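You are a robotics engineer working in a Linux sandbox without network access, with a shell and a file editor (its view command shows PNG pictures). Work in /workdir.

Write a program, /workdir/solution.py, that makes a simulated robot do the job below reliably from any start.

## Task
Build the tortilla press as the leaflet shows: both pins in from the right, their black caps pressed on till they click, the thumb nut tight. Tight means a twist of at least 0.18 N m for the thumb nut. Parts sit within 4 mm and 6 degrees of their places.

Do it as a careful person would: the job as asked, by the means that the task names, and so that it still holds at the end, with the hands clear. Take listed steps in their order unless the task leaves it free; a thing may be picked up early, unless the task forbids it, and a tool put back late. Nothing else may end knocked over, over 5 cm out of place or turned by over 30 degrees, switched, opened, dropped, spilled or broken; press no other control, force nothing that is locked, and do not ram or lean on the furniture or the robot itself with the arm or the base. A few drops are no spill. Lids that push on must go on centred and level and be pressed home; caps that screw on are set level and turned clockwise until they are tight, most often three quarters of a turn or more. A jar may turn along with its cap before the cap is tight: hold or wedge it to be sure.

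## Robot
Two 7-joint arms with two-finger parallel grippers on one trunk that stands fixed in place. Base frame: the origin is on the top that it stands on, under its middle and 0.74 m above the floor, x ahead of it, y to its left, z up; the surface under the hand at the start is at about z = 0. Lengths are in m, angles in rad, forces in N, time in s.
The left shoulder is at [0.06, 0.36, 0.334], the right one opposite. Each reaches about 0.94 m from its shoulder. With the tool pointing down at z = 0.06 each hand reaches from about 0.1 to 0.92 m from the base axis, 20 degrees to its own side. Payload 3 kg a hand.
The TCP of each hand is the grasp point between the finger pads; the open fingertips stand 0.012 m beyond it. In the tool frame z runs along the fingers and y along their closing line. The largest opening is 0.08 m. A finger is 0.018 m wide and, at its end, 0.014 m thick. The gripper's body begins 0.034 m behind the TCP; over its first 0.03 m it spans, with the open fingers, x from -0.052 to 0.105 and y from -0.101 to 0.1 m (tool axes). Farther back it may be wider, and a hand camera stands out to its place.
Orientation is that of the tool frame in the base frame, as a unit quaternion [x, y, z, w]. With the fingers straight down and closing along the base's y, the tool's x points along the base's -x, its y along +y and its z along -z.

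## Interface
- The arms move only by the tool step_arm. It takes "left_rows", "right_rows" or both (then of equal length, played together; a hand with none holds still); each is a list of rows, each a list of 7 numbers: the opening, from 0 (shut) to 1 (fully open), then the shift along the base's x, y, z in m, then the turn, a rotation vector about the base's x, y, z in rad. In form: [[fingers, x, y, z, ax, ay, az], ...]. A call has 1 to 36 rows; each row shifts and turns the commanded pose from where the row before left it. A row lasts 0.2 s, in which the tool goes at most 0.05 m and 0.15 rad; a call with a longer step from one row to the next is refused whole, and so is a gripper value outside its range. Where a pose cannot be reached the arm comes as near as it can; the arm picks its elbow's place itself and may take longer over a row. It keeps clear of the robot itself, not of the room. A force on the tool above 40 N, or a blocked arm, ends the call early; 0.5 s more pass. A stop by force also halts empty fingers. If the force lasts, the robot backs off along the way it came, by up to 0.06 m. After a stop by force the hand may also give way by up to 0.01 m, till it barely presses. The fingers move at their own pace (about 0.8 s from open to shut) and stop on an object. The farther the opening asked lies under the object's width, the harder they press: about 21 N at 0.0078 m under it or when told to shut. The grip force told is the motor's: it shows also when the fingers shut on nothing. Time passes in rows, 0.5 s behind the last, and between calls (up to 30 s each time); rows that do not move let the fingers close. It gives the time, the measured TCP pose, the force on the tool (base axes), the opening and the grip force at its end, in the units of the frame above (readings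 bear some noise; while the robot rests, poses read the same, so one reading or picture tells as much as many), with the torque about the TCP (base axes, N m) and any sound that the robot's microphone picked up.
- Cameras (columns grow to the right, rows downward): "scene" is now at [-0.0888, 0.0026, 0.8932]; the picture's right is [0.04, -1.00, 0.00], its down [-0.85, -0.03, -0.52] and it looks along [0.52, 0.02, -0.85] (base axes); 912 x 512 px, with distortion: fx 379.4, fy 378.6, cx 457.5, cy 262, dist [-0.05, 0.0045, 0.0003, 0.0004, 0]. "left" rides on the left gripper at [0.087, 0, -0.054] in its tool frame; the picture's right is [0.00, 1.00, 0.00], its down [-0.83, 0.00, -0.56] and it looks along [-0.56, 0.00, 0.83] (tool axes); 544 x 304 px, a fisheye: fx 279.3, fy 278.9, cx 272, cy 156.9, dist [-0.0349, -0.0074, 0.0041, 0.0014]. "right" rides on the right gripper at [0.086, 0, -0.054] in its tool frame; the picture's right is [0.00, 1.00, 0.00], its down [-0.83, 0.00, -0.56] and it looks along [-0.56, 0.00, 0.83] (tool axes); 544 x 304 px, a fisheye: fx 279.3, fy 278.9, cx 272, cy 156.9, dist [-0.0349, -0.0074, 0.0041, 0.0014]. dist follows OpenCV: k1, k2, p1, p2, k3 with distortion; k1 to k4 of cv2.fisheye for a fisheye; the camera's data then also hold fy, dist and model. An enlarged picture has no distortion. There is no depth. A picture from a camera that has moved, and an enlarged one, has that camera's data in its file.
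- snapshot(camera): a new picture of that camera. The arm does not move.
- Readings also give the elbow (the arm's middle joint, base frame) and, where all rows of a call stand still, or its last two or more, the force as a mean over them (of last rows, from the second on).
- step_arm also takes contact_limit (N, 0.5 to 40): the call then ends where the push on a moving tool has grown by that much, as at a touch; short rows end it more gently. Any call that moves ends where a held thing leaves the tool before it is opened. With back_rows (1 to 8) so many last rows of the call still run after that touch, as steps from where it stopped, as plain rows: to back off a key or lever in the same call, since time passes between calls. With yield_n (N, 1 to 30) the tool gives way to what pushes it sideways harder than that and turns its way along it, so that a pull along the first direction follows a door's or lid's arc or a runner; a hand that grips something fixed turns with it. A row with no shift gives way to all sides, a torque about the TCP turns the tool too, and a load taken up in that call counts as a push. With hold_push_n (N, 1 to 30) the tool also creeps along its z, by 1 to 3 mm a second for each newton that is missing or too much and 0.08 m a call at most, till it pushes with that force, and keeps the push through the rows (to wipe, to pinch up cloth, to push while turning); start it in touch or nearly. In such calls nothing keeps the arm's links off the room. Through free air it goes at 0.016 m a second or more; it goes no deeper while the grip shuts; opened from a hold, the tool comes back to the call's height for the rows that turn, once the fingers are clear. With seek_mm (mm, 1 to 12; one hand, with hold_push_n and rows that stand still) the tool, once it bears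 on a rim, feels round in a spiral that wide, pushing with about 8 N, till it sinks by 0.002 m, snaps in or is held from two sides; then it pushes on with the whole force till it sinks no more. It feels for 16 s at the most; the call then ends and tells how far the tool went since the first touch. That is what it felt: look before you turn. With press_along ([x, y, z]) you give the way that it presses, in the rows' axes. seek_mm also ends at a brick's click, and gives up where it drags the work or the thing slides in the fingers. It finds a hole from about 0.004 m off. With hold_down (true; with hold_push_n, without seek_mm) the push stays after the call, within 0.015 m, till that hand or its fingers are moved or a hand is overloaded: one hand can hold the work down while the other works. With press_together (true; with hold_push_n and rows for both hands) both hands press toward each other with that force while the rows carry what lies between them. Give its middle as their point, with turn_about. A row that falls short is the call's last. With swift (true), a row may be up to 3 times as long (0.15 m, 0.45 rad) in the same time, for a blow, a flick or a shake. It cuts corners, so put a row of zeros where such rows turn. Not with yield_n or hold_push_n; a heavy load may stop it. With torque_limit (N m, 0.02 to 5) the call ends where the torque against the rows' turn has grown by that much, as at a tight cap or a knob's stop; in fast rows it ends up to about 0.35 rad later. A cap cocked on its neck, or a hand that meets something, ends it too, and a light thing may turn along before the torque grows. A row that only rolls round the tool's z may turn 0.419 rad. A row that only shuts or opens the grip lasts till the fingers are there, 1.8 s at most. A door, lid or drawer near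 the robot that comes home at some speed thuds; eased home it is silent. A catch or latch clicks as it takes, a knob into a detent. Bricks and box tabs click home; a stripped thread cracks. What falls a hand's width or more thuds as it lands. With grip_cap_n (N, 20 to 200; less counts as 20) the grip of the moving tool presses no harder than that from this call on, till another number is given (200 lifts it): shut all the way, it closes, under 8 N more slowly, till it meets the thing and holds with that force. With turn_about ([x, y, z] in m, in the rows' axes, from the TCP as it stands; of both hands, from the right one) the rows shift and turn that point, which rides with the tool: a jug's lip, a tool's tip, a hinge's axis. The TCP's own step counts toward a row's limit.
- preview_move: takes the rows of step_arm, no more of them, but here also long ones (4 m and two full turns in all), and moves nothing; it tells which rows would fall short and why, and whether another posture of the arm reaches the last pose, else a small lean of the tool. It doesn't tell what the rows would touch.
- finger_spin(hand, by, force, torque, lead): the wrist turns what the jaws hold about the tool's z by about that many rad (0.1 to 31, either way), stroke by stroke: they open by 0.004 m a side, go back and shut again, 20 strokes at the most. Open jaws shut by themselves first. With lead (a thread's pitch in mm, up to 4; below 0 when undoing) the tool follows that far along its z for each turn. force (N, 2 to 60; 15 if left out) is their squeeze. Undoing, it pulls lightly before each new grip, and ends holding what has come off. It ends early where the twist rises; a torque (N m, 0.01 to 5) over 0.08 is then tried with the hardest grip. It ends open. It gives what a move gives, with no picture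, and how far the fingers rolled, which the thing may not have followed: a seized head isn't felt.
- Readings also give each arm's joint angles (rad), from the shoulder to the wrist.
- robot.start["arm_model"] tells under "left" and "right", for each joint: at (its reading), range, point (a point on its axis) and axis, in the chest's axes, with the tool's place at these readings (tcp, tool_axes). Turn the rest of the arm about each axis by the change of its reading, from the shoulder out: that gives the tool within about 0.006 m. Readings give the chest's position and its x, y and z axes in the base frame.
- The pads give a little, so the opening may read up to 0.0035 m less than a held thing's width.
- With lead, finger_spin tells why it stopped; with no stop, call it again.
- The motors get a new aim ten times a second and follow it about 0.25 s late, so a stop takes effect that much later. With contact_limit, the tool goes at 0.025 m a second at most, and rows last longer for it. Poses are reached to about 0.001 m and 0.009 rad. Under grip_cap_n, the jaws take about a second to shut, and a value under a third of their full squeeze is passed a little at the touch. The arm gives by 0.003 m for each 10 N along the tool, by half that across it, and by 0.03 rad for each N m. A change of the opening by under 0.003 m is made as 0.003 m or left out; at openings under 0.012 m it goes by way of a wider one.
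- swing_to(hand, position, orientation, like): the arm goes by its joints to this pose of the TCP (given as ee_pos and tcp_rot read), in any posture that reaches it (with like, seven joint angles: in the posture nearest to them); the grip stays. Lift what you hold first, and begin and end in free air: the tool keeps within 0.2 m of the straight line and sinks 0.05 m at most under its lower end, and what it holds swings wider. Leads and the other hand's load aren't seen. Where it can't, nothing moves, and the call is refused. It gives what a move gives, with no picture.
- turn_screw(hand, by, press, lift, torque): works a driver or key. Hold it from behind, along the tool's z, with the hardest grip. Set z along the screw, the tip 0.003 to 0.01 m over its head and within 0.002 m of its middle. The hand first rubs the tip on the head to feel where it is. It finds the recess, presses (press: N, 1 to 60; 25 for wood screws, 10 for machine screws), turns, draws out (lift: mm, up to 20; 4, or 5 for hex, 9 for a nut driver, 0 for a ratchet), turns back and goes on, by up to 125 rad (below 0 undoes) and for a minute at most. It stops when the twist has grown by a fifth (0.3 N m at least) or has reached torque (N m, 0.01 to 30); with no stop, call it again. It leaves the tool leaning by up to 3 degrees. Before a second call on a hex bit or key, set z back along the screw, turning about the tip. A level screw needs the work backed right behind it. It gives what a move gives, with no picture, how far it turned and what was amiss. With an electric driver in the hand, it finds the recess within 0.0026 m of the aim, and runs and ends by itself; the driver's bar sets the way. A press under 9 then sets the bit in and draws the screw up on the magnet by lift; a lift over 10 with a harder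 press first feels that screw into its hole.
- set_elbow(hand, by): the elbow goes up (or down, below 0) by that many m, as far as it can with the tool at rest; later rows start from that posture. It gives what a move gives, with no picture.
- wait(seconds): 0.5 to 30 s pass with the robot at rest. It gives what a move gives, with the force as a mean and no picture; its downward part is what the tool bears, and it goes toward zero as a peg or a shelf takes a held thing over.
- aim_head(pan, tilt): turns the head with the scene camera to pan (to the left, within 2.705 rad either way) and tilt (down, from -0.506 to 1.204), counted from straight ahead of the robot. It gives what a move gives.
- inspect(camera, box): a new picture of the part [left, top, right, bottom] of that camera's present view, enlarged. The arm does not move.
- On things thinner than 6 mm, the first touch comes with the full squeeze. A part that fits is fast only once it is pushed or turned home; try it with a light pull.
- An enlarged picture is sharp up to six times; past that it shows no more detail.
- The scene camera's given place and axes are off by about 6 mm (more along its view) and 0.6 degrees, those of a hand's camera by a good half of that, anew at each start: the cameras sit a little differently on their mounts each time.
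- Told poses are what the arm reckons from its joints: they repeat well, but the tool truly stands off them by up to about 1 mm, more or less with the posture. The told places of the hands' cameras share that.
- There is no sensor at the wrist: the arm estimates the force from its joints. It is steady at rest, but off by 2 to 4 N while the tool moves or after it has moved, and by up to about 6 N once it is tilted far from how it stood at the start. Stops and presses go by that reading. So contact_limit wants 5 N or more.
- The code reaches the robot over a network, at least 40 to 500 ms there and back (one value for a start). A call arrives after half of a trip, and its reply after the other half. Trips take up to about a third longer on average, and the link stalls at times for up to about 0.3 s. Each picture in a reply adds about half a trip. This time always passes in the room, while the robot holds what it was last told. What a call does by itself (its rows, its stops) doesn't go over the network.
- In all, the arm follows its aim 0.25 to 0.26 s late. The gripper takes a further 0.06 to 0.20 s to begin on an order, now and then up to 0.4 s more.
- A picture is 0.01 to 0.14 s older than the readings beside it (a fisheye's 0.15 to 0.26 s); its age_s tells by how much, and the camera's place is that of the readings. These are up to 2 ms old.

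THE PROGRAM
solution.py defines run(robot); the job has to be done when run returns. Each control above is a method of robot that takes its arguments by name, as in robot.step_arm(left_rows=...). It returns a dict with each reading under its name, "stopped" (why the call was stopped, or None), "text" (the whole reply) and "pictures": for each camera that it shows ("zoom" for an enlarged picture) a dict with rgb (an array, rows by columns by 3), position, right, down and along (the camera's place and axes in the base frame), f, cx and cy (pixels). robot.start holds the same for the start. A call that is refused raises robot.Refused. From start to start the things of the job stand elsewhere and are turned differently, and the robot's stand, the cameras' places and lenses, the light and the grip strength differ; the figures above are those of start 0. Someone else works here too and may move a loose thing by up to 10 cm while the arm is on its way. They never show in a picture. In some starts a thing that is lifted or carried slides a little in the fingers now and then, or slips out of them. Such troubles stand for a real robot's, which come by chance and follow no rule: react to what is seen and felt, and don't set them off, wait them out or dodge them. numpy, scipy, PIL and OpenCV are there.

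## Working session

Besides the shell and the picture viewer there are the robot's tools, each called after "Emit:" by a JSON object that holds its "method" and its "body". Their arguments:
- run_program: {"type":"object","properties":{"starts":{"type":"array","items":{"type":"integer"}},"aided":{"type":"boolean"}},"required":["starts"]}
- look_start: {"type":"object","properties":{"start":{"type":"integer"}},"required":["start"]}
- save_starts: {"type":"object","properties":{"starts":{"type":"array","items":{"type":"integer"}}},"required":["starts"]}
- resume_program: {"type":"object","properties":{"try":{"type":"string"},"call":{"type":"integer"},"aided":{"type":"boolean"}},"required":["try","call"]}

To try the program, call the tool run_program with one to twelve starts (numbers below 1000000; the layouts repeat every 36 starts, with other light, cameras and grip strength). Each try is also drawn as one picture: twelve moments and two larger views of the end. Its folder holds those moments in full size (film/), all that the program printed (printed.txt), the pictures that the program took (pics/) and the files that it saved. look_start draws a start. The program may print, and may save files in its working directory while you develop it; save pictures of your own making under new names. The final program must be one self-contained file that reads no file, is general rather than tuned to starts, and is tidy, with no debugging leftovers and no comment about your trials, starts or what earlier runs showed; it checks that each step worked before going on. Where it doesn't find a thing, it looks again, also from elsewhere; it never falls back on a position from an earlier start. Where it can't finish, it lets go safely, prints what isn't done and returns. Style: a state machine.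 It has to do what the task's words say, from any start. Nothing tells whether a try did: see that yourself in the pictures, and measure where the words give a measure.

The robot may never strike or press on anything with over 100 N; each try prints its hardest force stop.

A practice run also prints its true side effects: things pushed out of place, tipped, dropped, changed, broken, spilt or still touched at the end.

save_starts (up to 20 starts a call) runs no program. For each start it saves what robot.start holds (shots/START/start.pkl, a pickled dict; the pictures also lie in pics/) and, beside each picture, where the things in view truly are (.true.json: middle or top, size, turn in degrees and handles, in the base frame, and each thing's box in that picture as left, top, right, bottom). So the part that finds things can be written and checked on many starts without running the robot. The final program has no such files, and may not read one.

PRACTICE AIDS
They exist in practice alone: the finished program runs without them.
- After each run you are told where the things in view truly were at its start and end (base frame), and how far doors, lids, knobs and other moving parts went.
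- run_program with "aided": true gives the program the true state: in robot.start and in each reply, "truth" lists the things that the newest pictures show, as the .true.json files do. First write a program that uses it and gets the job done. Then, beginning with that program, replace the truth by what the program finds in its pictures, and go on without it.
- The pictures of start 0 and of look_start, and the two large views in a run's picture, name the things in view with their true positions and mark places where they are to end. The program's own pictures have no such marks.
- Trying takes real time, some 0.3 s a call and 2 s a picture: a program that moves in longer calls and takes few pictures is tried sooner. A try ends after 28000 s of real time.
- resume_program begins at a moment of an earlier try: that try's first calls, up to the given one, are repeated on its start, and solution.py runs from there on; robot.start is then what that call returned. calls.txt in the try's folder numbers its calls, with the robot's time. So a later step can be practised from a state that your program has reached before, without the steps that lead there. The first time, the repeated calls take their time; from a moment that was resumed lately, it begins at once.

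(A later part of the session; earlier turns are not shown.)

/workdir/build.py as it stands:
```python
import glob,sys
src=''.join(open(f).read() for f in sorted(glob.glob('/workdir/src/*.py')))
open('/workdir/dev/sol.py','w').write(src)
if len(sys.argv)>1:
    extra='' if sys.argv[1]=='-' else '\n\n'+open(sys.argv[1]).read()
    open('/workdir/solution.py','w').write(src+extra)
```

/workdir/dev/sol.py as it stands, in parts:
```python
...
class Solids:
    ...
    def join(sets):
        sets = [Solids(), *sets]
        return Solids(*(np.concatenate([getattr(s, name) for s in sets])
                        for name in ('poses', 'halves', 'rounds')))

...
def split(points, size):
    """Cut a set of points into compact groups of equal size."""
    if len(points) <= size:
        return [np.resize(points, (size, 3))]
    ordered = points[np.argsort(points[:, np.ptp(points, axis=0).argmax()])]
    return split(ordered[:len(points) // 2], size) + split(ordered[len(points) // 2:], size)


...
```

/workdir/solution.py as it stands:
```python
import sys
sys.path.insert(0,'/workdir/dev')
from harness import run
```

```bash
cd /workdir; cat src/70_grasps.py src/85_sight.py
```

```text
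# ---------------------------------------------------------------- planning how to take and to place

PAD_MIDDLE = 3.5 * MM
PAD = np.mgrid[-7.5:8, 0:1, -3.5:11].reshape(3, -1).T * MM
HAND_CORNERS = np.concatenate(HAND.hulls + [FINGER.hulls[0] * (1, 0, 1)])
HAND_PROBES = np.concatenate(HAND.hulls + [HAND.skin[::17, 0]])
FINGER_PROBES = np.concatenate(FINGER.hulls)
LENS = 0.087, 0, -0.054
HOVER = 60 * MM
RISE = 40 * MM
GOOD_GAP = 18 * MM
LAY_BY_COST, EASY_COST, FAIR_COST, DEAD_END = 1.5, 4.5, 12, 50
DRAG = 35 * MM

Grasp = namedtuple('Grasp', 'tool width cost family')
Visit = namedtuple('Visit', 'cost tool opening empty loaded')
Plan = namedtuple('Plan', 'cost arm grasp origin pick site place')


class Site(namedtuple('Site', 'pose way run tilt askew', defaults=(-Z, 4 * MM, 92 * DEG, 0.0))):
    """Where a thing is taken or put: it comes in along `way` over the last `run`, and the hand may lean by `tilt`
    at the most. A thing that lies `askew` to that pose by some angle is turned into it by the closing fingers."""

    @property
    def entry(self):
        return frame(-self.way * self.run)

    @property
    def above(self):
        return frame(Z * RISE) @ self.entry

    def mouth(self, kind):
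        """Where the thing's leading end is as it begins to go in."""
        lead = (kind.corners @ self.pose[:3, :3].T @ self.way).max()
        return self.pose[:3, 3] + self.way * (lead - self.run)


def backed(tool, length):
    """The tool pose drawn back along the fingers."""
    return tool @ frame(-Z * length)


def tool_axes(closing, approach):
    return np.array([np.cross(closing, approach), closing, approach]).T


@cache
def grasps_of(kind, spares):
    """Every way to take such a thing: the tool's pose in its frame, its width there, and a demerit."""
    grasps = []
    for number, hold in enumerate(hold for hold in kind.holds if spares or not hold.spare):
        signs = (1,) if kind.turned or len(kind.twins) > 1 and not hold.axis[2] else (1, -1)
        pitches = (0,) if kind.turned and hold.axis[2] else range(0, 360, 10)
        length = np.linalg.norm(hold.slide)
        slides = np.linspace(-1, 1, 2 * int(np.ceil(length / (12 * MM))) + 1) * (length > 0)
        for sign, pitch, slide, depth in itertools.product(signs, pitches, slides, np.arange(0, 10, 1.5) * MM):
            closing = sign * hold.axis
            approach = turn(closing * pitch * DEG) @ (-X if closing[2] else -Z)
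            tool = frame(hold.aim + slide * hold.slide - (PAD_MIDDLE + depth) * approach, tool_axes(closing, approach))
            touch = PAD[hold.covers(apply(tool, PAD))]
            span = np.linalg.norm(np.ptp(touch, axis=0)) if len(touch) else 0
            if span > 6.5 * MM:
                crowding = max(1 - kind.shape.solids.distances(apply(tool, [LENS])).min() / (30 * MM), 0)
                cost = 2 * max(1 - span / (15 * MM), 0) + depth / (16 * MM) + slide ** 2 * length / (50 * MM)
                cost += 3 * crowding + hold.spare
                grasps.append(Grasp(tool, hold.width, cost, (number, sign, pitch, round(slide * length / 0.03))))
    tools, solids = np.array([grasp.tool for grasp in grasps]), kind.shape.solids
    clear = HAND.cloud.gaps(tools, solids, GOOD_GAP) > 4 * MM
    for finger in range(2):
        poses = np.array([grasp.tool @ finger_poses(grasp.width + 2 * MM)[finger] for grasp in grasps])
        clear &= FINGER.cloud.gaps(poses, solids, MM) > 0.5 * MM
    return [grasp for grasp, ok in zip(grasps, clear) if ok]


def presses_of(kind):
    """Ways to set the edge of the shut fingertips against the upper end of a turned thing."""
    end = frame(Z * kind.corners[:, 2].max())
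    return [Grasp(end @ frame(rotation=tool_axes(side * Y, turn(Y * lean * DEG) @ X)) @ placed(-9 * side, 0, -12),
                  0.0, abs(lean - 30) / 20, (lean, side)) for lean in (20, 30, 40, 50) for side in (1, -1)]


def least_gaps(shape, paths, solids):
    """For each of several paths (columns) the least room round the shape at any of their poses (rows)."""
    paths = np.array(paths)
    return shape.cloud.gaps(paths.reshape(-1, 4, 4), solids, GOOD_GAP).reshape(paths.shape[:2]).min(0)


class Field:
    """Rough distances to some solids, laid out round a point for quick lookups."""

    PITCH, SIZE = 3 * MM, np.array([150, 150, 100])

    def __init__(self, solids, point):
        self.low = np.r_[point[:2] - self.PITCH * self.SIZE[:2] / 2, -2 * self.PITCH]
        self.distances = np.full(self.SIZE, GOOD_GAP, np.float32)
        for i, (pose, half) in enumerate(zip(solids.poses, solids.halves)):
            reach = np.abs(pose[:3, :3]) @ half + GOOD_GAP
            box = tuple(slice(a, b + 1) for a, b in zip(*self.cells(pose[:3, 3] + np.array([-reach, reach]))))
            points = np.moveaxis(np.mgrid[box], 0, -1) * self.PITCH + self.low
            near = solids.pick([i]).distances(points.reshape(-1, 3)).reshape(points.shape[:3])
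            self.distances[box] = np.minimum(self.distances[box], near)

    def cells(self, points):
        return np.clip((points - self.low) / self.PITCH + 0.5, 0, self.SIZE - 1).astype(np.int32)

    def gaps(self, poses, probes):
        """The least distance of the probes (shared, or a set for each pose) at each pose."""
        cells = self.cells(probes @ poses[:, :3, :3].transpose(0, 2, 1) + poses[:, None, :3, 3])
        return self.distances[cells[..., 0], cells[..., 1], cells[..., 2]].min(1)


class Access:
    """How a hand can stand at a site, for each grasp (rows) and each equal turn of the thing (columns).

    The other arm counts as parked unless its solids are given; `leeway` is taken off the room that is asked for."""

    def __init__(self, cell, thing, site, grasps, beside=None, leeway=0.0):
        self.cell, self.site, self.grasps, self.beside, self.leeway = cell, site, grasps, beside, leeway
        self.room, self.mouth = cell.world.obstacles(thing), site.mouth(thing.kind)
        self.turns = thing.kind.levelled(site.pose) @ thing.kind.symmetries
        self.holds = np.array([grasp.tool for grasp in grasps])
        self.visits, self.refusals = {}, Counter()

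    @cached_property
    def leans(self):
        """What the lean of the hand costs; infinite where it's too much or the hand is under the table."""
        heights = (self.turns[:, 2] @ self.holds).reshape(-1, 4)
        tilts = np.arccos(np.clip(-heights[:, 2], -1, 1))
        lowest = (heights[:, :3] @ HAND_CORNERS.T).min(1) + heights[:, 3]
        possible = (tilts < self.site.tilt) & (lowest > 0.5 * MM - self.leeway)
        return np.where(possible, 0.7 * tilts ** 2 + 2 * np.abs(heights[:, 1]), np.inf).reshape(len(self.holds), -1)

    @cached_property
    def hopes(self):
        """Rough costs: those of the lean and of the room round the hand."""
        field = Field(Solids.join([self.room, self.cell.keep_out]), self.site.pose[:3, 3])
        hopes = self.leans.copy()
        for index, grasp in enumerate(self.grasps):
            possible = np.isfinite(hopes[index])
            if possible.any():
                tools = self.turns[possible] @ grasp.tool
                fingers = np.concatenate([apply(pose, FINGER_PROBES) for pose in finger_poses(grasp.width + 4 * MM)])
                palm = field.gaps(tools, HAND_PROBES)
                free = (palm > -self.leeway) & (field.gaps(tools, fingers) > -MM - self.leeway)
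                hopes[index, possible] += np.where(free, self.palm_cost(palm), np.inf)
        return hopes

    @staticmethod
    def palm_cost(gaps):
        return 1.2 * (1 - gaps / GOOD_GAP) + 1.5 * np.maximum(1 - gaps / (6 * MM), 0)

    def visit(self, arm, index):
        """The best way for this arm to stand there with that grasp, or None."""
        family = arm, self.grasps[index].family
        if (arm, index) not in self.visits and self.refusals[family] < 4:
            tools, costs, openings = self.fitting(arm, index)
            visit = self.visits[arm, index] = self.reaching(arm, tools, costs, openings) if len(tools) else None
            self.refusals[family] += 0 if visit else 2 if len(tools) else 0.5
        return self.visits.get((arm, index))

    def best(self, arm):
        """The best way for this arm to stand there with any of the grasps, or None."""
        visits = [visit._replace(cost=visit.cost + grasp.cost) for index, grasp in enumerate(self.grasps)
                  for visit in [self.visit(arm, index)] if visit]
        return min(visits, key=lambda visit: visit.cost, default=None)

    def obstacles(self, arm):
        return Solids.join([self.room, self.beside or arm.other.parked])

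    def fitting(self, arm, index):
        """The tool poses for that grasp in which the hand has room to come and go, their costs and openings."""
        grasp, site = self.grasps[index], self.site
        chosen = np.argsort(self.hopes[index])[:min(np.isfinite(self.hopes[index]).sum(), 24)]
        chosen = chosen[arm.model.may_reach(self.turns[chosen] @ grasp.tool)]
        tools, costs = self.turns[chosen] @ grasp.tool, self.leans[index, chosen]
        for shunned in self.cell.shunned:
            costs = costs + 3 * ((np.linalg.norm(tools[:, :3, 3] - shunned[:3, 3], axis=1) < 25 * MM)
                                 & (np.einsum('nij,ij->n', tools[:, :3, :3], shunned[:3, :3]) > 2.8))
        solids = Solids.join([self.obstacles(arm), self.cell.keep_out])
        empty = [backed(tools, HOVER * share) for share in (0, 0.2, 0.5, 1)]
        loaded = [(frame() + site.entry) / 2 @ tools, site.entry @ tools,
                  (site.entry + site.above) / 2 @ tools, site.above @ tools]
        palm = least_gaps(HAND, empty + loaded, solids)
        shut = least_gaps(FINGER, [path @ finger for path in loaded for finger in finger_poses(grasp.width)], solids)
        openings = grasp.width + (np.array([16, 10, 6]) + 15 * site.askew) * MM * (grasp.width > 0)
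        gaps = np.array([least_gaps(FINGER, [path @ finger for path in empty[:3] for finger in finger_poses(opening)],
                                    solids) for opening in openings])
        free = (np.minimum(gaps, shut) > 0.8 * MM - self.leeway) & (palm > 1.8 * MM - self.leeway)
        tight = np.where(free, np.maximum(1 - gaps / (4 * MM), 0), np.inf) + [[0], [0.2], [0.6]]
        keep = free.any(0)
        return tools[keep], (costs + self.palm_cost(palm) + tight.min(0))[keep], openings[tight.argmin(0)][keep]

    def reaching(self, arm, tools, costs, openings):
        """The best of the tool poses that the arm can reach and come to, or None."""
        room, above = self.obstacles(arm), self.site.above @ tools
        postures, strains = arm.postures(tools, room)
        ends = []
        for poses in (backed(tools, HOVER), above):
            end, reached = arm.model.solve(poses, postures, 8)
            strains = np.maximum(strains, np.where(reached, arm.strain(end, room), np.inf))
            ends.append(end)
        costs = costs + strains + [not arm.camera.sees(pose, self.mouth, room) for pose in above]
        best = costs.argmin()
        if np.isinf(costs[best]):
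            return None
        return Visit(costs[best], tools[best], openings[best], ends[0][best], ends[1][best])


def plan_transfer(start, end):
    """The best grasp that serves at both sites, or None."""
    grasps, best, found = start.grasps, None, 0
    hopes = [grasp.cost for grasp in grasps] + start.hopes.min(1) + end.hopes.min(1)
    arms = start.cell.arms_for((start.site.pose + end.site.pose)[:3, 3] / 2)
    for index in np.argsort(hopes):
        if np.isinf(hopes[index]) or best and (found > 8 or hopes[index] > best.cost - 0.5):
            break
        for arm in arms:
            pick = start.visit(arm, index)
            place = pick and end.visit(arm, index)
            if place:
                plan = Plan(grasps[index].cost + pick.cost + place.cost, arm, grasps[index],
                            start.site, pick, end.site, place)
                best, found = min(best or plan, plan, key=lambda p: p.cost), found + 1
                if plan.cost < hopes[index] + 1.5:
                    break
    return best


def free_spots(world, thing, radius):
    """Level places with room for a thing of that radius: on each surface the best toward either side."""
    others = [other for other in world.things if other is not thing]
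    rims = np.concatenate([apply(other.pose, other.shape.edges[:, 0]) for other in others])
    skin = np.concatenate([apply(other.pose, other.shape.skin[:, 0]) for other in others])
    grid = np.mgrid[0.34:0.7:0.005, -0.3:0.3:0.005, 0:1].reshape(3, -1).T
    solids = Solids.join([other.solids for other in others])
    tops = solids.poses[:, 2, 3] + solids.halves[:, 2]
    covered = (np.abs(solids.local(grid)[..., :2]) < solids.halves[:, None, :2]).all(2)
    firm = (solids.poses[:, 2, 2] > 0.999) & (solids.halves[:, :2].min(1) > 14.5 * MM)
    grid[:, 2] = (covered * (tops * firm)[:, None]).max(0)
    for seat in world.seats(TALL_POST) + world.seats(DOWEL):
        grid = grid[np.linalg.norm(grid[:, :2] - seat[:2, 3], axis=1) > 0.04]
    spots = {}
    for level in np.unique(grid[grid[:, 2] < 0.08, 2]):
        points = grid[grid[:, 2] == level]
        rim, wall = (cKDTree(things[:, :2]).query(points[:, :2])[0]
                     for things in (rims[rims[:, 2] > level - MM], skin[skin[:, 2] > level + 2 * MM]))
        for side in (-1, 1):
            merits = np.minimum(wall, 0.07) - 0.3 * np.linalg.norm(points[:, :2] - (0.5, 0.2 * side), axis=1)
            merits[(rim < min(radius + 4 * MM, 0.05)) | (wall < radius + 12 * MM)] = -np.inf
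            if np.isfinite(merits.max()):
                spots[level, merits.argmax()] = points[merits.argmax()]
    return list(spots.values())


def lay_bys(world, thing):
    """Sites where the thing could be put down for a while."""
    kind = thing.kind
    for up in kind.rests:
        rolls = kind.turned and not up[2]
        radius = np.linalg.norm(np.cross(kind.corners, up), axis=1).max() + 15 * MM * rolls
        for spot in free_spots(world, thing, radius):
            if np.linalg.norm(spot[:2] - thing.position[:2]) > 20 * MM:
                for yaw in (0,) if kind.turned and up[2] else (0, 90, 180, 270):
                    yield Site(kind.resting(up, spot, yaw * DEG))


def origin_of(world, thing):
    """The site where a thing lies; out of a seat it has to be drawn some way."""
    base = world.base.pose
    for step in STEPS:
        if step.kind is thing.kind and distance(base @ step.seat, thing.pose) < 12 * MM:
            return Site(thing.pose, base[:3, :3] @ step.way, step.run + 4 * MM)
    seated = any(distance(seat, thing.pose) < 20 * MM for seat in world.seats(thing.kind))
    return Site(thing.pose, run=22 * MM) if seated else Site(thing.pose)


def skewed_origins(world, thing):
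    """Sites at which the closing fingers would turn the thing: laid flat if it leans, tipped if it's small."""
    origin, kind, up = origin_of(world, thing), thing.kind, thing.pose[2, :3]
    face = np.round(up / np.abs(up).max() * 0.6)
    if not kind.turned and 8 * DEG < angle_between(face, up) < 30 * DEG:
        yield origin._replace(pose=thing.pose @ frame(rotation=turn_onto(face, up)), askew=angle_between(face, up))
    if kind.radius < 35 * MM and origin.run < 5 * MM:
        top = frame(thing.position + Z * max(thing.corners[:, 2].max() - thing.position[2] - 5 * MM, 0))
        for angle, heading in itertools.product(np.array([14, 28]) * DEG, np.arange(0, 360, 45) * DEG):
            tipping = top @ spin(turn(Z * heading) @ X, angle) @ inverse(top)
            yield origin._replace(pose=tipping @ thing.pose, askew=angle)


def touches_on(thing, way, lean):
    """Ways to set the shut fingertips on top of a thing, as tool poses with their demerits and families:
    upright near its middle, or else leaning along the way, anywhere."""
    skin = apply(thing.pose, thing.shape.skin[:, 0])
    long_axis = thing.pose[:3, np.ptp(thing.kind.corners, axis=0).argmax()] * thing.kind.radius
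    shifts = [way * aside * MM for aside in (0, 4, 7)] + [long_axis * share for share in (-0.8, -0.5, 0.5, 0.8) if lean]
    tips = np.concatenate([apply(finger, FINGER.hulls[0]) for finger in finger_poses(0)])
    for (number, shift), yaw in itertools.product(enumerate(shifts), range(0, 360, 15)):
        spot, rotation = thing.position + shift, turn(np.cross(Z, way) * lean) @ turn(Z * yaw * DEG) @ turn(Y * np.pi)
        spot[2] = skin[np.linalg.norm((skin - spot)[:, :2], axis=1) < 12 * MM, 2].max(initial=0)
        turned = tips @ rotation.T
        yield frame(spot - turned[turned[:, 2] < turned[:, 2].min() + 2 * MM].mean(0), rotation), number / 2, (yaw, number)


def plan_drag(cell, thing):
    """How shut fingertips, set on top of a thing, can draw it out of a tight spot; None if there's no way."""
    pose, skin = thing.kind.levelled(thing.pose), apply(thing.pose, thing.shape.skin[:, 0])
    solids = Solids.join([cell.world.solids(thing)] + [arm.model.column for arm in cell.arms])
    tops = solids.poses[:, 2, 3] + (np.abs(solids.poses[:, 2, :3]) * solids.halves).sum(1)
    under = (solids.distances(skin - 2 * MM * Z).min(1) < -MM) & (tops < thing.position[2])
    walls = solids.pick((tops > skin[:, 2].min() + 3 * MM) & ~under)
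    ways = np.array([turn(Z * angle * DEG) @ X for angle in range(0, 360, 15)])
    gaps = np.array([thing.shape.cloud.gaps(np.array([shifted(thing.pose, way * DRAG * share) for way in ways]),
                                            walls, DRAG) for share in (0, 0.2, 0.6, 1)])
    merits = gaps.sum(0) + cell.random.uniform(0, 5 * MM, len(ways))
    merits -= np.maximum(np.abs(thing.position[:2] + DRAG * ways[:, :2] - (0.48, 0)) - (0.2, 0.42), 0).sum(1)
    for lean, index in itertools.product(np.array([0, 30, 45, 60]) * DEG, np.argsort(-merits)[:6]):
        if gaps[:, index].min() > min(gaps[0, index], 0) - MM:
            way = ways[index]
            touches = [Grasp(inverse(pose) @ tool, 0.0, *rest) for tool, *rest in touches_on(thing, way, lean)]
            access = Access(cell, thing, Site(shifted(pose, way * DRAG), way, DRAG, lean + 20 * DEG), touches)
            for arm in cell.arms_for(thing.position):
                if visit := access.best(arm):
                    return arm, visit, way * DRAG
    return None


def plan_from(cell, thing, origin, site, beside, spares):
    """How to bring the thing to the site, or else to a lay-by from where it's easier; None if there's no way."""
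    grasps = grasps_of(thing.kind, spares)
    demerits = np.array([grasp.cost for grasp in grasps])
    start, end = Access(cell, thing, origin, grasps), Access(cell, thing, site, grasps, beside)
    best = plan_transfer(start, end)
    if best and best.cost < EASY_COST or np.isinf(start.hopes).all():
        return best

    def hope(stop):
        return sum((demerits + stop.leans.min(1) + access.hopes.min(1)).min() for access in (start, end))

    stops = [Access(cell, thing, lay_by, grasps) for lay_by in lay_bys(cell.world, thing)]
    found = 0
    for stop in sorted(stops, key=hope):
        if found > 3 or hope(stop) + LAY_BY_COST >= (best.cost if best else np.inf):
            break
        first = plan_transfer(start, stop)
        second = first and plan_transfer(stop, end)
        if first:
            cost = max(first.cost, second.cost) + 0.3 * min(first.cost, second.cost) if second else first.cost + DEAD_END
            plan = first._replace(cost=cost + LAY_BY_COST)
            best, found = min(best or plan, plan, key=lambda p: p.cost), found + bool(second)
    return best


def plan_move(cell, thing, site, beside=None):
    """The best way to bring the thing to the site, with unusual grasps only where the usual ones won't do."""
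    origin, best = origin_of(cell.world, thing), None
    options = [(origin, False), (origin, True), *((skewed, False) for skewed in skewed_origins(cell.world, thing))]
    for start, spares in options:
        if best and best.cost < FAIR_COST:
            break
        if plan := plan_from(cell, thing, start, site, beside, spares):
            plan = plan._replace(cost=plan.cost + 4 * start.askew)
            best = min(best or plan, plan, key=lambda p: p.cost)
    return best


# ---------------------------------------------------------------- close looks

def around(points, margin):
    return np.concatenate([points + margin * side * axis for side in (-1, 1) for axis in (X, Y, Z)])


def promise(thing, views, screen):
    """A quick and rough rating of a thing's pose."""
    found, expected = np.sum([edges_found(thing, view, screen, 2 * MM) for view in views], 0)
    return found / (expected + 5)


def confirm(thing, views, screen, reaches):
    """Fit a thing within what is believed of it; gives how well the views then bear it out."""
    fit([Match(view, thing) for view in views], [thing], screen, np.array(reaches) * MM)
    edges, colour, _ = support(thing, views, screen)
    thing.score = edges * min(1, 0.5 + colour)
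    return thing.score


def right_way_round(cap, view):
    """How plainly the view shows a cap's mouth and groove where its pose has them; below 0 if at the other end."""
    eye = unit(apply(inverse(cap.pose), view.eye))

    def brightness(radii, angles, heights):
        points = np.stack(np.broadcast_arrays(radii * np.cos(angles), radii * np.sin(angles), heights), -1)
        return np.log(view.colours(view.project(apply(cap.pose, points * MM)), 1).mean(-1))

    side = brightness(9, np.arctan2(eye[1], eye[0]) + np.linspace(-1, 1, 15)[:, None], np.linspace(-6, 6, 121))
    dips = np.median(np.minimum(side[:, :-16], side[:, 16:]) - side[:, 8:-8], 0)
    middle, rim = np.median(brightness(np.array([[2], [6]]), np.arange(0, 6, 0.25), 9 * np.sign(eye[2])), 1)
    return np.tanh(5 * (dips[-40:].max() - dips[:40].max() + (0.2 - rim + middle) * eye[2]))


def resight(world, thing, views):
    """Bring a loose thing's pose up to date from close views; tells whether it's still about there."""
    kind, screen = thing.kind, world.solids(thing)
    guesses = [thing.pose] + [thing.pose @ alike for alike in kind.lookalikes if kind.radius < 0.04 or kind is LEVER]
    level = [world.at_rest(Thing(kind, guess), 12 * MM, thing) for guess in guesses]
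    guesses += [pose for pose, guess in zip(level, guesses) if kind.misfit(pose, guess)[1] > 3 * DEG]
    fits = []
    for guess, reaches in [(thing.pose, [1.5, 1, 0.7])] + [(guess, [5, 4, 3, 2, 1.5, 1]) for guess in guesses]:
        free = Thing(kind, guess).believe(0.6 * reaches[0] * MM, min(15 * DEG, 1.2 * reaches[0] * MM / kind.radius))
        confirm(free, views, screen, reaches)
        rest = Thing(kind, world.at_rest(free, 3 * MM, thing))
        if rest.pose is not free.pose:
            rest.believe((3 * MM, 3 * MM, 0.2 * MM), (0.05 * DEG, 0.05 * DEG, 5 * DEG))
            rest.score = confirm(rest, views, screen, reaches[-4:]) + 0.05
        fits += [free, rest]

    def merit(fitted):
        if kind is CAP:
            return fitted.score + 0.2 * right_way_round(fitted, views[-1])
        return fitted.score - 0.2 * (kind is LEVER and kind.misfit(fitted.pose, thing.pose)[1] > 45 * DEG)

    best = max(fits, key=merit)
    if best.score > PLAIN:
        thing.pose, thing.score = kind.matched(best.pose, thing.pose), best.score
    return best.score > PLAIN


def contact(arm):
    """The points of a pad, in the tool's frame, that bear on the load."""
    pad = apply(arm.pose, PAD + Y * (arm.width / 2 - 1.5 * MM))
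    return PAD[arm.load.thing.solids.distances(pad).min(0) < 0.5 * MM]


def girth(thing, view):
    """The length of a thing's outline in the view."""
    return cv2.arcLength(cv2.convexHull(np.clip(view.project(thing.corners), 0, view.size).astype(np.float32)), True)


def sight_load(arm, view):
    """Bring up to date how the load sits in the fingers; tells whether the view shows it there.
    It is taken to have stayed put, or else to have pitched and slid down, and only then to have slid otherwise."""
    (thing, grasp, down), tool = arm.load, arm.pose
    screen, pivot = arm.cell.world.solids(thing), np.r_[contact(arm), [PAD_MIDDLE * Z]].mean(0)
    pitch = max(4 * MM / thing.kind.radius, 2.5 * DEG)
    pitches = np.arange(-int(35 * DEG / pitch), 35 * DEG / pitch) * pitch

    def fitted(guess, way, along, across):
        axes = tool[:3, :3] @ turn_onto(Z, way)
        guess.believe(np.array([across, 0.3, along]) * MM, np.array([0.4, 1.5 * along, 0.6]) * DEG, axes)
        confirm(guess, [view], screen, [3, 2, 1.5, 1, 0.7, 0.5][2 * (along < 1):])
        shrinkage = min(girth(guess, view) / girth(thing, view), 1) ** 0.5
        slid, turned = np.linalg.norm(step_between(guess.pose, thing.pose).reshape(2, 3), axis=1)
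        return guess.score * shrinkage - min(15 * slid, 0.06) - 0.17 * turned - 0.02 * (along + across), guess

    def likeliest(shifts):
        slips = [Thing(thing.kind, tool @ frame(pivot, turn(Y * pitch)) @ frame(shift * MM - pivot) @ grasp)
                 for shift in shifts for pitch in pitches]
        slips.sort(key=lambda slip: promise(slip, [view], screen) * girth(slip, view) ** 0.5)
        return [Thing(thing.kind, thing.pose), *slips[-4:]]

    fits = [fitted(Thing(thing.kind, thing.pose), Z, 0.25, 0.25)]
    if fits[0][1].score < 0.85:
        for way in np.unique(unit(np.array([down, -tool[2, :3]]) * (1, 0, 1)).round(1), axis=0):
            fits += [fitted(guess, unit(way), 2, 0.2) for guess in likeliest(np.arange(-6, 31, 3)[:, None] * way)]
    if max(guess.score for _, guess in fits) < LIKELY:
        fits += [fitted(guess, Z, 2, 2) for guess in likeliest(np.mgrid[-9:10:3, 0:1, -6:10:3].reshape(3, -1).T)]
    best = max(fits, key=lambda pair: pair[0])[1]
    if best.score > FAINT:
        thing.pose, thing.score = best.pose, best.score
        arm.hold(thing)
    return best.score > FAINT


def witness(cell):
    """A picture of the whole press by the scene camera."""
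    corners = apply(cell.world.base.pose, patch((0, 0), (0.15, 0.13), (0, 0.14)))
    return cell.look(cell.head, np.eye(4), corners, Estimate(shift=0.6 * MM, rotation=LOCKED))


def register(world, views, head, arm=None):
    """Set the press, with all that is built into it, where a hand's views and the scene camera's show it;
    gives how well they do. The load of the arm, if one is given, is fitted along with it."""
    base = world.base
    base.move_to(BASE.resting(Z, base.position * (1, 1, 0), np.arctan2(*base.pose[1::-1, 0])))
    base.believe(np.array([2, 2, 0.5]) * MM, np.array([0.05, 0.05, 0.6]) * DEG)
    matches = [Match(view, thing) for thing in world.press for view in (*views, head)]
    loads = [arm.load.thing] if arm else []
    for load in loads:
        load.believe(np.array([0.7, 0.2, 0.3]) * MM, np.array([0.2, 0.3, 0.3]) * DEG, arm.pose[:3, :3])
    fit(matches + [Match(view, load) for load in loads for view in (views[-1], head)], [base, head.stance, *loads],
        world.solids(*world.press, *loads), np.array([4, 3, 2, 1.5, 1, 0.7]) * MM)
    for load in loads:
        arm.hold(load)
    shares = np.array([edges_found(thing, view, world.solids(thing), 0.8 * MM) for view, thing in matches])
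    return (shares[:, 0].sum() + 6) / (shares[:, 1].sum() + 10)
```

```bash
cd /workdir; grep -l finger_spin runs/*/calls.txt | head; grep -h -A2 finger_spin runs/*/log.txt | cut -c1-260 | head -40; for r in runs/035_* runs/039_*; do echo $r $(grep -o "G[0-9]*" $r/log.txt | tail -1) $(tr -d '\n' < $r/printed.txt | grep -o "twists \[[^]]*\]" | head -1 | sed 's/  */ /g' | rev | cut -c1-130 | rev); done
```

```text
runs/023_start2/calls.txt
runs/024_start2/calls.txt
  #571 t1025 r finger_spin {'by': 31, 'force': 20, 'torque': 0.28, 'lead': 1.25} -> [589.8  22.2 160.7] F[ 2.1  0.  -0.6] w41.8 
      fingers rolled: 17.977 | strokes: 7
  #572 t1086 r finger_spin {'by': 31, 'force': 20, 'torque': 0.28, 'lead': 1.25} -> [587.3  20.7 157.8] F[ 1.7 -0.4 -0.5] w41.8 
      fingers rolled: 15.708 | strokes: 6
  #573 t1158 r finger_spin {'by': 31, 'force': 20, 'torque': 0.28, 'lead': 1.25} -> [585.6  19.  156.2] F[ 1.8  0.6 -0.2] w42.0 STOP
      fingers rolled: 13.998 | strokes: 7 | stopped: the twist at the wrist rose to the torque asked for
  #574 t1159 r 1r [0. 0. 0.]  -> [585.6  19.  156.2] F[ 1.9  0.6 -0.1] w42.0 
--
  #568 t988 r finger_spin {'by': 7.5, 'force': 20, 'torque': 0.28, 'lead': 1.25} -> [589.2  21.2 162.1] F[ 1.5 -0.5 -0.2] w41.8 
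      fingers rolled: 7.505 | strokes: 4
  #569 t989 r 2r [ 0.7  2.  -0.3]  -> [589.4  23.1 161.6] F[ 1.8 -0.6  0.2] w41.8 
  #570 t1027 r finger_spin {'by': 7.5, 'force': 20, 'torque': 0.28, 'lead': 1.25} -> [589.2  23.1 161.2] F[1.5 0.2 0.3] w41.8 
      fingers rolled: 7.505 | strokes: 4
  #571 t1028 r 2r [ 0.7  0.1 -0.9]  -> [590.   23.5 160.2] F[1.4 0.2 0.3] w41.8 
  #572 t1058 r finger_spin {'by': 7.5, 'force': 20, 'torque': 0.28, 'lead': 1.25} -> [588.6  23.1 159.1] F[0.9 0.4 0. ] w41.8 
      fingers rolled: 7.505 | strokes: 4
  #573 t1059 r 2r [ 1.3  0.1 -0.3]  -> [589.8  23.3 158.4] F[ 0.9  0.4 -0.5] w41.8 
  #574 t1088 r finger_spin {'by': 7.5, 'force': 20, 'torque': 0.28, 'lead': 1.25} -> [589.5  21.7 157.7] F[1.3 0.5 0.8] w41.8 
      fingers rolled: 7.505 | strokes: 4
  #575 t1088 r 2r [ 0.4  1.5 -0.4]  -> [589.9  23.1 157. ] F[1.  0.8 0.7] w41.8 
  #576 t1126 r finger_spin {'by': 7.5, 'force': 20, 'torque': 0.28, 'lead': 1.25} -> [589.5  22.2 156. ] F[1.7 1.6 0.4] w41.8 
      fingers rolled: 7.505 | strokes: 4
  #577 t1127 r 2r [ 0.4  1.  -0.2]  -> [589.9  24.2 156.1] F[2.2 0.8 0.6] w41.8 
  #578 t1167 r finger_spin {'by': 7.5, 'force': 20, 'torque': 0.28, 'lead': 1.25} -> [588.7  20.3 153.8] F[1.1 0.9 0.8] w0.0 STOP
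      fingers rolled: 4.136 | strokes: 4 | stopped: the grip shut on nothing
PRINT Trouble: the thumb nut does not get tight
runs/035_start1 G34
runs/035_start14 G28
runs/035_start22 G20
runs/035_start30 G16
runs/035_start6 G31
runs/035_start8 G31
runs/039_start39 G20
runs/039_start41 G31
runs/039_start43 G28
runs/039_start45 G24
runs/039_start46 G38
runs/039_start47 G23
runs/039_start48 G37
runs/039_start57 G26bash: rev: command not found
bash: rev: command not found
bash: rev: command not found
bash: rev: command not found
bash: rev: command not found
bash: rev: command not found
bash: rev: command not found
bash: rev: command not found
bash: rev: command not found
bash: rev: command not found
bash: rev: command not found
bash: rev: command not found
bash: rev: command not found
bash: rev: command not found
bash: rev: command not found
bash: rev: command not found
bash: rev: command not found
bash: rev: command not found
bash: rev: command not found
bash: rev: command not found
bash: rev: command not found
bash: rev: command not found
bash: rev: command not found
bash: rev: command not found
bash: rev: command not found
bash: rev: command not found
bash: rev: command not found
bash: rev: command not found
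```

```bash
cd /workdir; cat dev/harness.py; cat cfg.py
```

```text
"""Development wrapper: logs calls and fits, saves checkpoints. solution.py: from harness import run"""
import sys, os, json, pickle, time, traceback
sys.path.insert(0,'/workdir/dev')
import sol; from sol import *
from dv import overlay
np.set_printoptions(precision=2,suppress=True,linewidth=200)
CFG=json.load(open('/workdir/dev/cfg.json'))
LOG=None; T0=time.time()
def log(*a):
    if LOG: print(*a,file=LOG,flush=True)
    else: print(*a)
def mm(v): return (np.asarray(v)*1000).round(1)
def show(d): return f'{mm(d[:3])} {(np.asarray(d[3:])/DEG).round(1)}'
class Proxy:
    def __init__(s,robot,n=0): s.robot,s.n,s.start,s.Refused=robot,n,robot.start,robot.Refused
    def __getattr__(s,name):
        def call(**k):
            s.n+=1
            try: r=getattr(s.robot,name)(**k)
            except s.Refused as e: log(f'  #{s.n} {name} REFUSED {e}'); raise
            if name!='inspect':
                o={a:b for a,b in k.items() if not a.endswith('rows') and a not in('like','orientation','position','hand')}
                for h in('left','right'):
                    if k.get('hand')==h or h+'_rows' in k:
                        rows=np.array(k.get(h+'_rows',[[0]*7])); m=f"{len(rows)}r {mm(rows[:,1:4].sum(0))}" if h+'_rows' in k else name
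                        log(f"  #{s.n} t{r['t']:.0f} {h[0]} {m} {o or ''} -> {mm(r[h+'_ee_pos'])} F{np.round(r[h+'_ft_force'],1)} w{r[h+'_gripper_width']*1000:.1f}"+(f" G{r[h+'_grasp_force']:.0f}" if r[h+'_grasp_force']>3 else ''),'STOP' if r['stopped'] else '')
                odd=[l for l in r['text'].split('\n') if l.strip() and not l.startswith(('left_','right_','t:','chest','head')) and 'joints allow' not in l and not l.startswith('stops so far')]
                if odd: log('     ',' | '.join(odd).replace("; the commanded pose now lies on the row's line, as far along as the tool got",'').replace('the force on the tool changed by as much as was asked','touch')[:500])
            return r
        return call
KNOWN={'stopped','text','t','pictures','truth','chest position','chest axes','head pan, tilt'}
GLOB={id(v):k for k,v in vars(sol).items() if isinstance(v,Kind)}; GLOB.update({id(v.shape):k+'.shape' for k,v in vars(sol).items() if isinstance(v,Kind)})
class P(pickle.Pickler):
    def persistent_id(s,o): return 'robot' if isinstance(o,Proxy) else GLOB.get(id(o))
class U(pickle.Unpickler):
    robot=None
    def persistent_load(s,k): return s.robot if k=='robot' else eval(k,vars(sol))
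def load(path,robot=None):
    u=U(open(path,'rb')); u.robot=robot; return u.load()
def save(obj,path): P(open(path,'wb')).dump(obj)
ROBOT=None; N=[0]
def picture(tag,view,bodies,screen):
    N[0]+=1; os.makedirs('ov',exist_ok=True)
    cv2.imwrite(f'ov/{ROBOT.n if ROBOT else 0:04}_{tag}.jpg',overlay(view,bodies,screen)[...,::-1])
def wrap():
    r0,s0,g0,c0,p0=sol.resight,sol.sight_load,sol.register,sol.confirm,sol.plan_move
    def keep(tag,*a):
        if CFG.get('keep'): os.makedirs('fits',exist_ok=True); save(a,f'fits/{ROBOT.n:04}_{tag}.pkl')
    def resight(world,thing,views):
        keep('see',world,thing,views); b=thing.pose; ok=r0(world,thing,views)
        log(f'   resight {thing.kind.name} {ok} {thing.score:.2f} d',show(step_between(b,thing.pose)),'at',mm(thing.position),thing.pose[:3,2].round(2)); picture('see',views[-1],[thing],world.solids(thing)); return ok
    def sight_load(arm,view):
        keep('load',arm,view); b=arm.load.grasp; ok=s0(arm,view); t=arm.load.thing
        log(f'   load {ok} {t.score:.2f} d',show(step_between(b,arm.load.grasp))); picture('load',view,[t],arm.cell.world.solids(t)); return ok
    def register(world,views,head,arm=None):
        keep('reg',world,views,head,arm); b=world.base.pose; s=g0(world,views,head,arm)
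        sh=lambda v:'%.0f/%.0f'%tuple(np.sum([edges_found(t,v,world.solids(t),.8*MM) for t in world.press],0))
        log(f'   register {s:.2f} {views and sh(views[-1])} {sh(head)} d',show(step_between(b,world.base.pose)),'at',mm(world.base.position),'head',mm(head.stance.position))
        for v,t in(((views or [head])[-1],'reg'),(head,'head')): picture(t,v,world.press,Solids.join([v.screen,world.solids(*world.press)]))
        return s
    b0=sol.Job.confirm_built
    def confirm_built(job,name,views):
        keep('conf',job,name,views); s=b0(job,name,views); t=job.built.get(name,job.part); screen=job.world.solids(t); nom=job.world.base.pose@STEPS_BY_NAME[name].seat
        log(f'   confirm {name} {s:.2f}',*['%.2f/%.2f/%.1f'%support(t,[v],screen) for v in views[-2:]],'off',show(step_between(t.kind.matched(nom,t.pose),t.pose))); picture('conf',views[-2:][0],[t],screen)
        return s
    sol.Job.confirm_built=confirm_built
    def plan_move(cell,thing,site,*a):
        t=time.time(); p=p0(cell,thing,site,*a); tilt=lambda v:int(np.degrees(np.arccos(np.clip(-v.tool[2,2],-1,1)))+.5)
        log(f'   plan {thing.kind.name} {mm(thing.position)} {time.time()-t:.0f}s',p and f'{p.arm.name} {p.cost:.1f} g {p.grasp.cost:.1f} {p.grasp.family} pick {p.pick.cost:.1f}/{tilt(p.pick)} place {p.place.cost:.1f}/{tilt(p.place)} {"askew" if p.origin.askew else ""} {"" if p.site is site else mm(p.site.pose[:3,3])}'); return p
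    sol.resight,sol.sight_load,sol.register,sol.plan_move=resight,sight_load,register,plan_move
    f0=sol.Search.find
    def find(self,kinds,*a):
        n=len(self.world.things); t=time.time(); m=f0(self,kinds,*a)
        if len(kinds)<4: keep('find',self.world,self.views,self.low,self.high,kinds,n)
        log(f'   find {time.time()-t:.0f}s',' | '.join(f'{t.kind.name} {t.score:.2f} {(t.position*1000).round().astype(int)}' for t in self.world.things[n:]),'MISSING' if m else '',[k.name for k in m] or '',*(['leads',*[f'{t.kind.name} {t.score:.2f} {(t.position*1000).round().astype(int)}' for t in sorted(self.leads,key=lambda t:-t.score)[:3]]] if m else []))
        if len(kinds)<4 and kinds[0].holds: [picture(f'find{i}',v,self.world.things[n:],Solids()) for i,v in enumerate(self.views[-3:])]
        return m
    sol.Search.find=find
sol.Load.__new__.__defaults__=(Z,)
def upgrade(job):
    for a in job.cell.arms:
        a.__dict__.setdefault('exits',[]); a.model.middle=(a.model.low+a.model.high)/2
        m=a.model; inward=m.axes[5]*-np.sign(m.axes[5,1]*m.points[0,1]); off=(m.centres[9:14]-m.points[5])@inward; m.centres[9:14]+=(abs(off)-off)[:,None]*inward
        if not hasattr(a.model,'keep_out'): a.model.keep_out=a.model.column.grown(25*MM)
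    for k,v in dict(sounds='',random=np.random.default_rng(0),shunned=[],searched=[],keep_out=Solids.join([a.model.keep_out for a in job.cell.arms])).items(): job.cell.__dict__.setdefault(k,v)
    job.world.__dict__.setdefault('misses',[])
    for k,v in dict(seen=job.plan and job.plan.origin.pose,beside=None,wrench=None,risked=None,effort=0,retries=0,surveyed=True,placed=False,secured=False,arm=job.plan.arm if job.plan else job.cell.right).items(): job.__dict__.setdefault(k,v)
def inject(job,name,done):
    """drop=state:step,step.. opens the fingers once there (dev only)"""
    for item in CFG.get('drop','').split(';'):
        if item:
            st,steps=item.split(':'); n=len(job.built)
            if st==name and n not in done and (steps=='all' or str(n) in steps.split(',')):
                done.add(n); a=job.arm; log('INJECT drop',job.step.name,mm(job.part.position)); a.grip(a.width+12*MM); a.grip(0); return job.recover
def run(robot):
    global LOG,ROBOT
    LOG=open('log.txt','w'); wrap(); ROBOT=robot=Proxy(robot); os.makedirs('ck',exist_ok=True)
    nt=[0]
    def pr(*a): log('PRINT',*a); print(*a); nt[0]+=not str(a[0]).startswith(('twists','Another'))
    sol.print=pr
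    if 'arm_model' not in robot.start or robot.start['t']>0:
        robot.n=int(os.path.basename(CFG['ck']).split('_')[0]); job,name=load(CFG['ck'],robot); upgrade(job); state=getattr(job,CFG.get('state') or name)
    else: job=Job(robot); state=job.survey_table
    done=set()
    try:
        if CFG.get('exp'):
            g=dict(globals(),job=job,robot=robot); exec(open(CFG['exp']).read(),g); return
        while state:
            name=state.__name__; st=STEPS[len(job.built)].name if len(job.built)<len(STEPS) else 'end'
            log(f'== #{robot.n} {name} [{st}] real {time.time()-T0:.0f} cpu {time.process_time():.0f}')
            save((job,name),f'ck/{robot.n:04}_{name}.pkl')
            if CFG.get('stop')==[st,name] or os.path.exists('halt') or os.path.exists('/workdir/halt'): break
            state=inject(job,name,done) or job.advance(state)
            if nt[0]>int(CFG.get('maxt',99)): break
    except Exception:
        log(traceback.format_exc()); print(traceback.format_exc()[-300:])
    log(f'== #{robot.n} end built {len(job.built)} real {time.time()-T0:.0f} cpu {time.process_time():.0f}'); print('built',len(job.built))
import sys,json,subprocess
subprocess.run(['python3','/workdir/build.py'])
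c={}
for a in sys.argv[1:]:
    k,v=a.split('=',1); c[k]=v.split(',') if k=='stop' else v
if 'ck' in c:
    import glob; r,n=c['ck'].split('/')[:2]; f=sorted(glob.glob(f'/workdir/runs/{r}*/ck/{int(n):04}_{c.pop("at","")}*'),key=lambda f:__import__('os').path.getmtime(f)); c['ck']=f[0]; print(f)
json.dump(c,open('/workdir/dev/cfg.json','w'))
open('/workdir/solution.py','w').write("import sys\nsys.path.insert(0,'/workdir/dev')\nfrom harness import run\n")
```

```bash
cd /workdir; cat > dev/tw.py <<'E'
import sys,glob,re,numpy as np
for pat in sys.argv[1:]:
  for r in sorted(glob.glob(f'/workdir/runs/{pat}*')):
    try: t=open(r+'/log.txt').read()
    except: continue
    G=re.findall(r' G(\d+)',t)
    for m in re.findall(r'twists \[([^\]]*)\]',t):
        a=np.array(m.split(),float); k=np.argmax(a>0.085)
        print(r.split('/')[-1],'G',G[-1],'n',len(a),' '.join('%d'%round(v*100) for v in a[max(k-1,0):][:30]))
E
python3 dev/tw.py 03; grep -n "twins\|symmetries\|lookalikes" src/3*.py src/4*.py src/80*.py
```

```text
032_start0 G 21 n 20 -2 21 17 2 -2 4 4 12 14 21 21
032_start13 G 33 n 19 2 39 7 1 20 16 30
032_start4 G 32 n 24 -4 17 14 16 6 26 14 24 22
034_start27 G 42 n 19 -2 9 42 41 47
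035_start1 G 34 n 17 1 34 34 -2 3 16 15 33
035_start14 G 28 n 15 6 21 26 20
035_start22 G 20 n 33 0 19 8 1 4 12 13 15 12 7 8 4 8 14 4 25 20 -3 2 6 7 4 15 22
035_start6 G 31 n 13 1 32 24 23
035_start8 G 31 n 19 -3 9 15 40 28 8 8 10 19 24
039_start39 G 20 n 40 7 14 27 2 0 9 12 17 14 16 17 3 -1 8 8 13 23 2 19 4 1 7 6 11 12 7 3 6 1 12
039_start41 G 31 n 60 0 0 0 -1 1 0 1 -1 -1 1 0 0 1 -1 -10 -1 0 0 -1 0 0 0 0 1 1 0 -1 1 0 -1
039_start41 G 31 n 60 0 11 0 0 -1 -1 0 1 -1 1 0 0 4 0 1 0 -1 -1 0 0 0 0 -1 0 -1 0 0
039_start41 G 31 n 60 -2 9 0 0 1 0 1 1 1 -1 0 -2 0 -9
039_start43 G 28 n 15 1 13 39 37 28
039_start45 G 24 n 19 -1 11 15 28 28 9 9 10 9 22
039_start46 G 38 n 23 -3 17 10 33 30 39
039_start47 G 23 n 22 7 16 11 25 1 -4 11 17 14 5 25 23
039_start48 G 37 n 15 6 18 38 29 29
039_start57 G 26 n 15 1 11 34 26 29
src/40_find.py:249:        if any(abs(up @ twin[:3, :3] @ up - 1) < 1e-6 for twin in kind.twins[1:]):
src/40_find.py:313:        others = [thing.pose @ alike for alike in kind.lookalikes]
```

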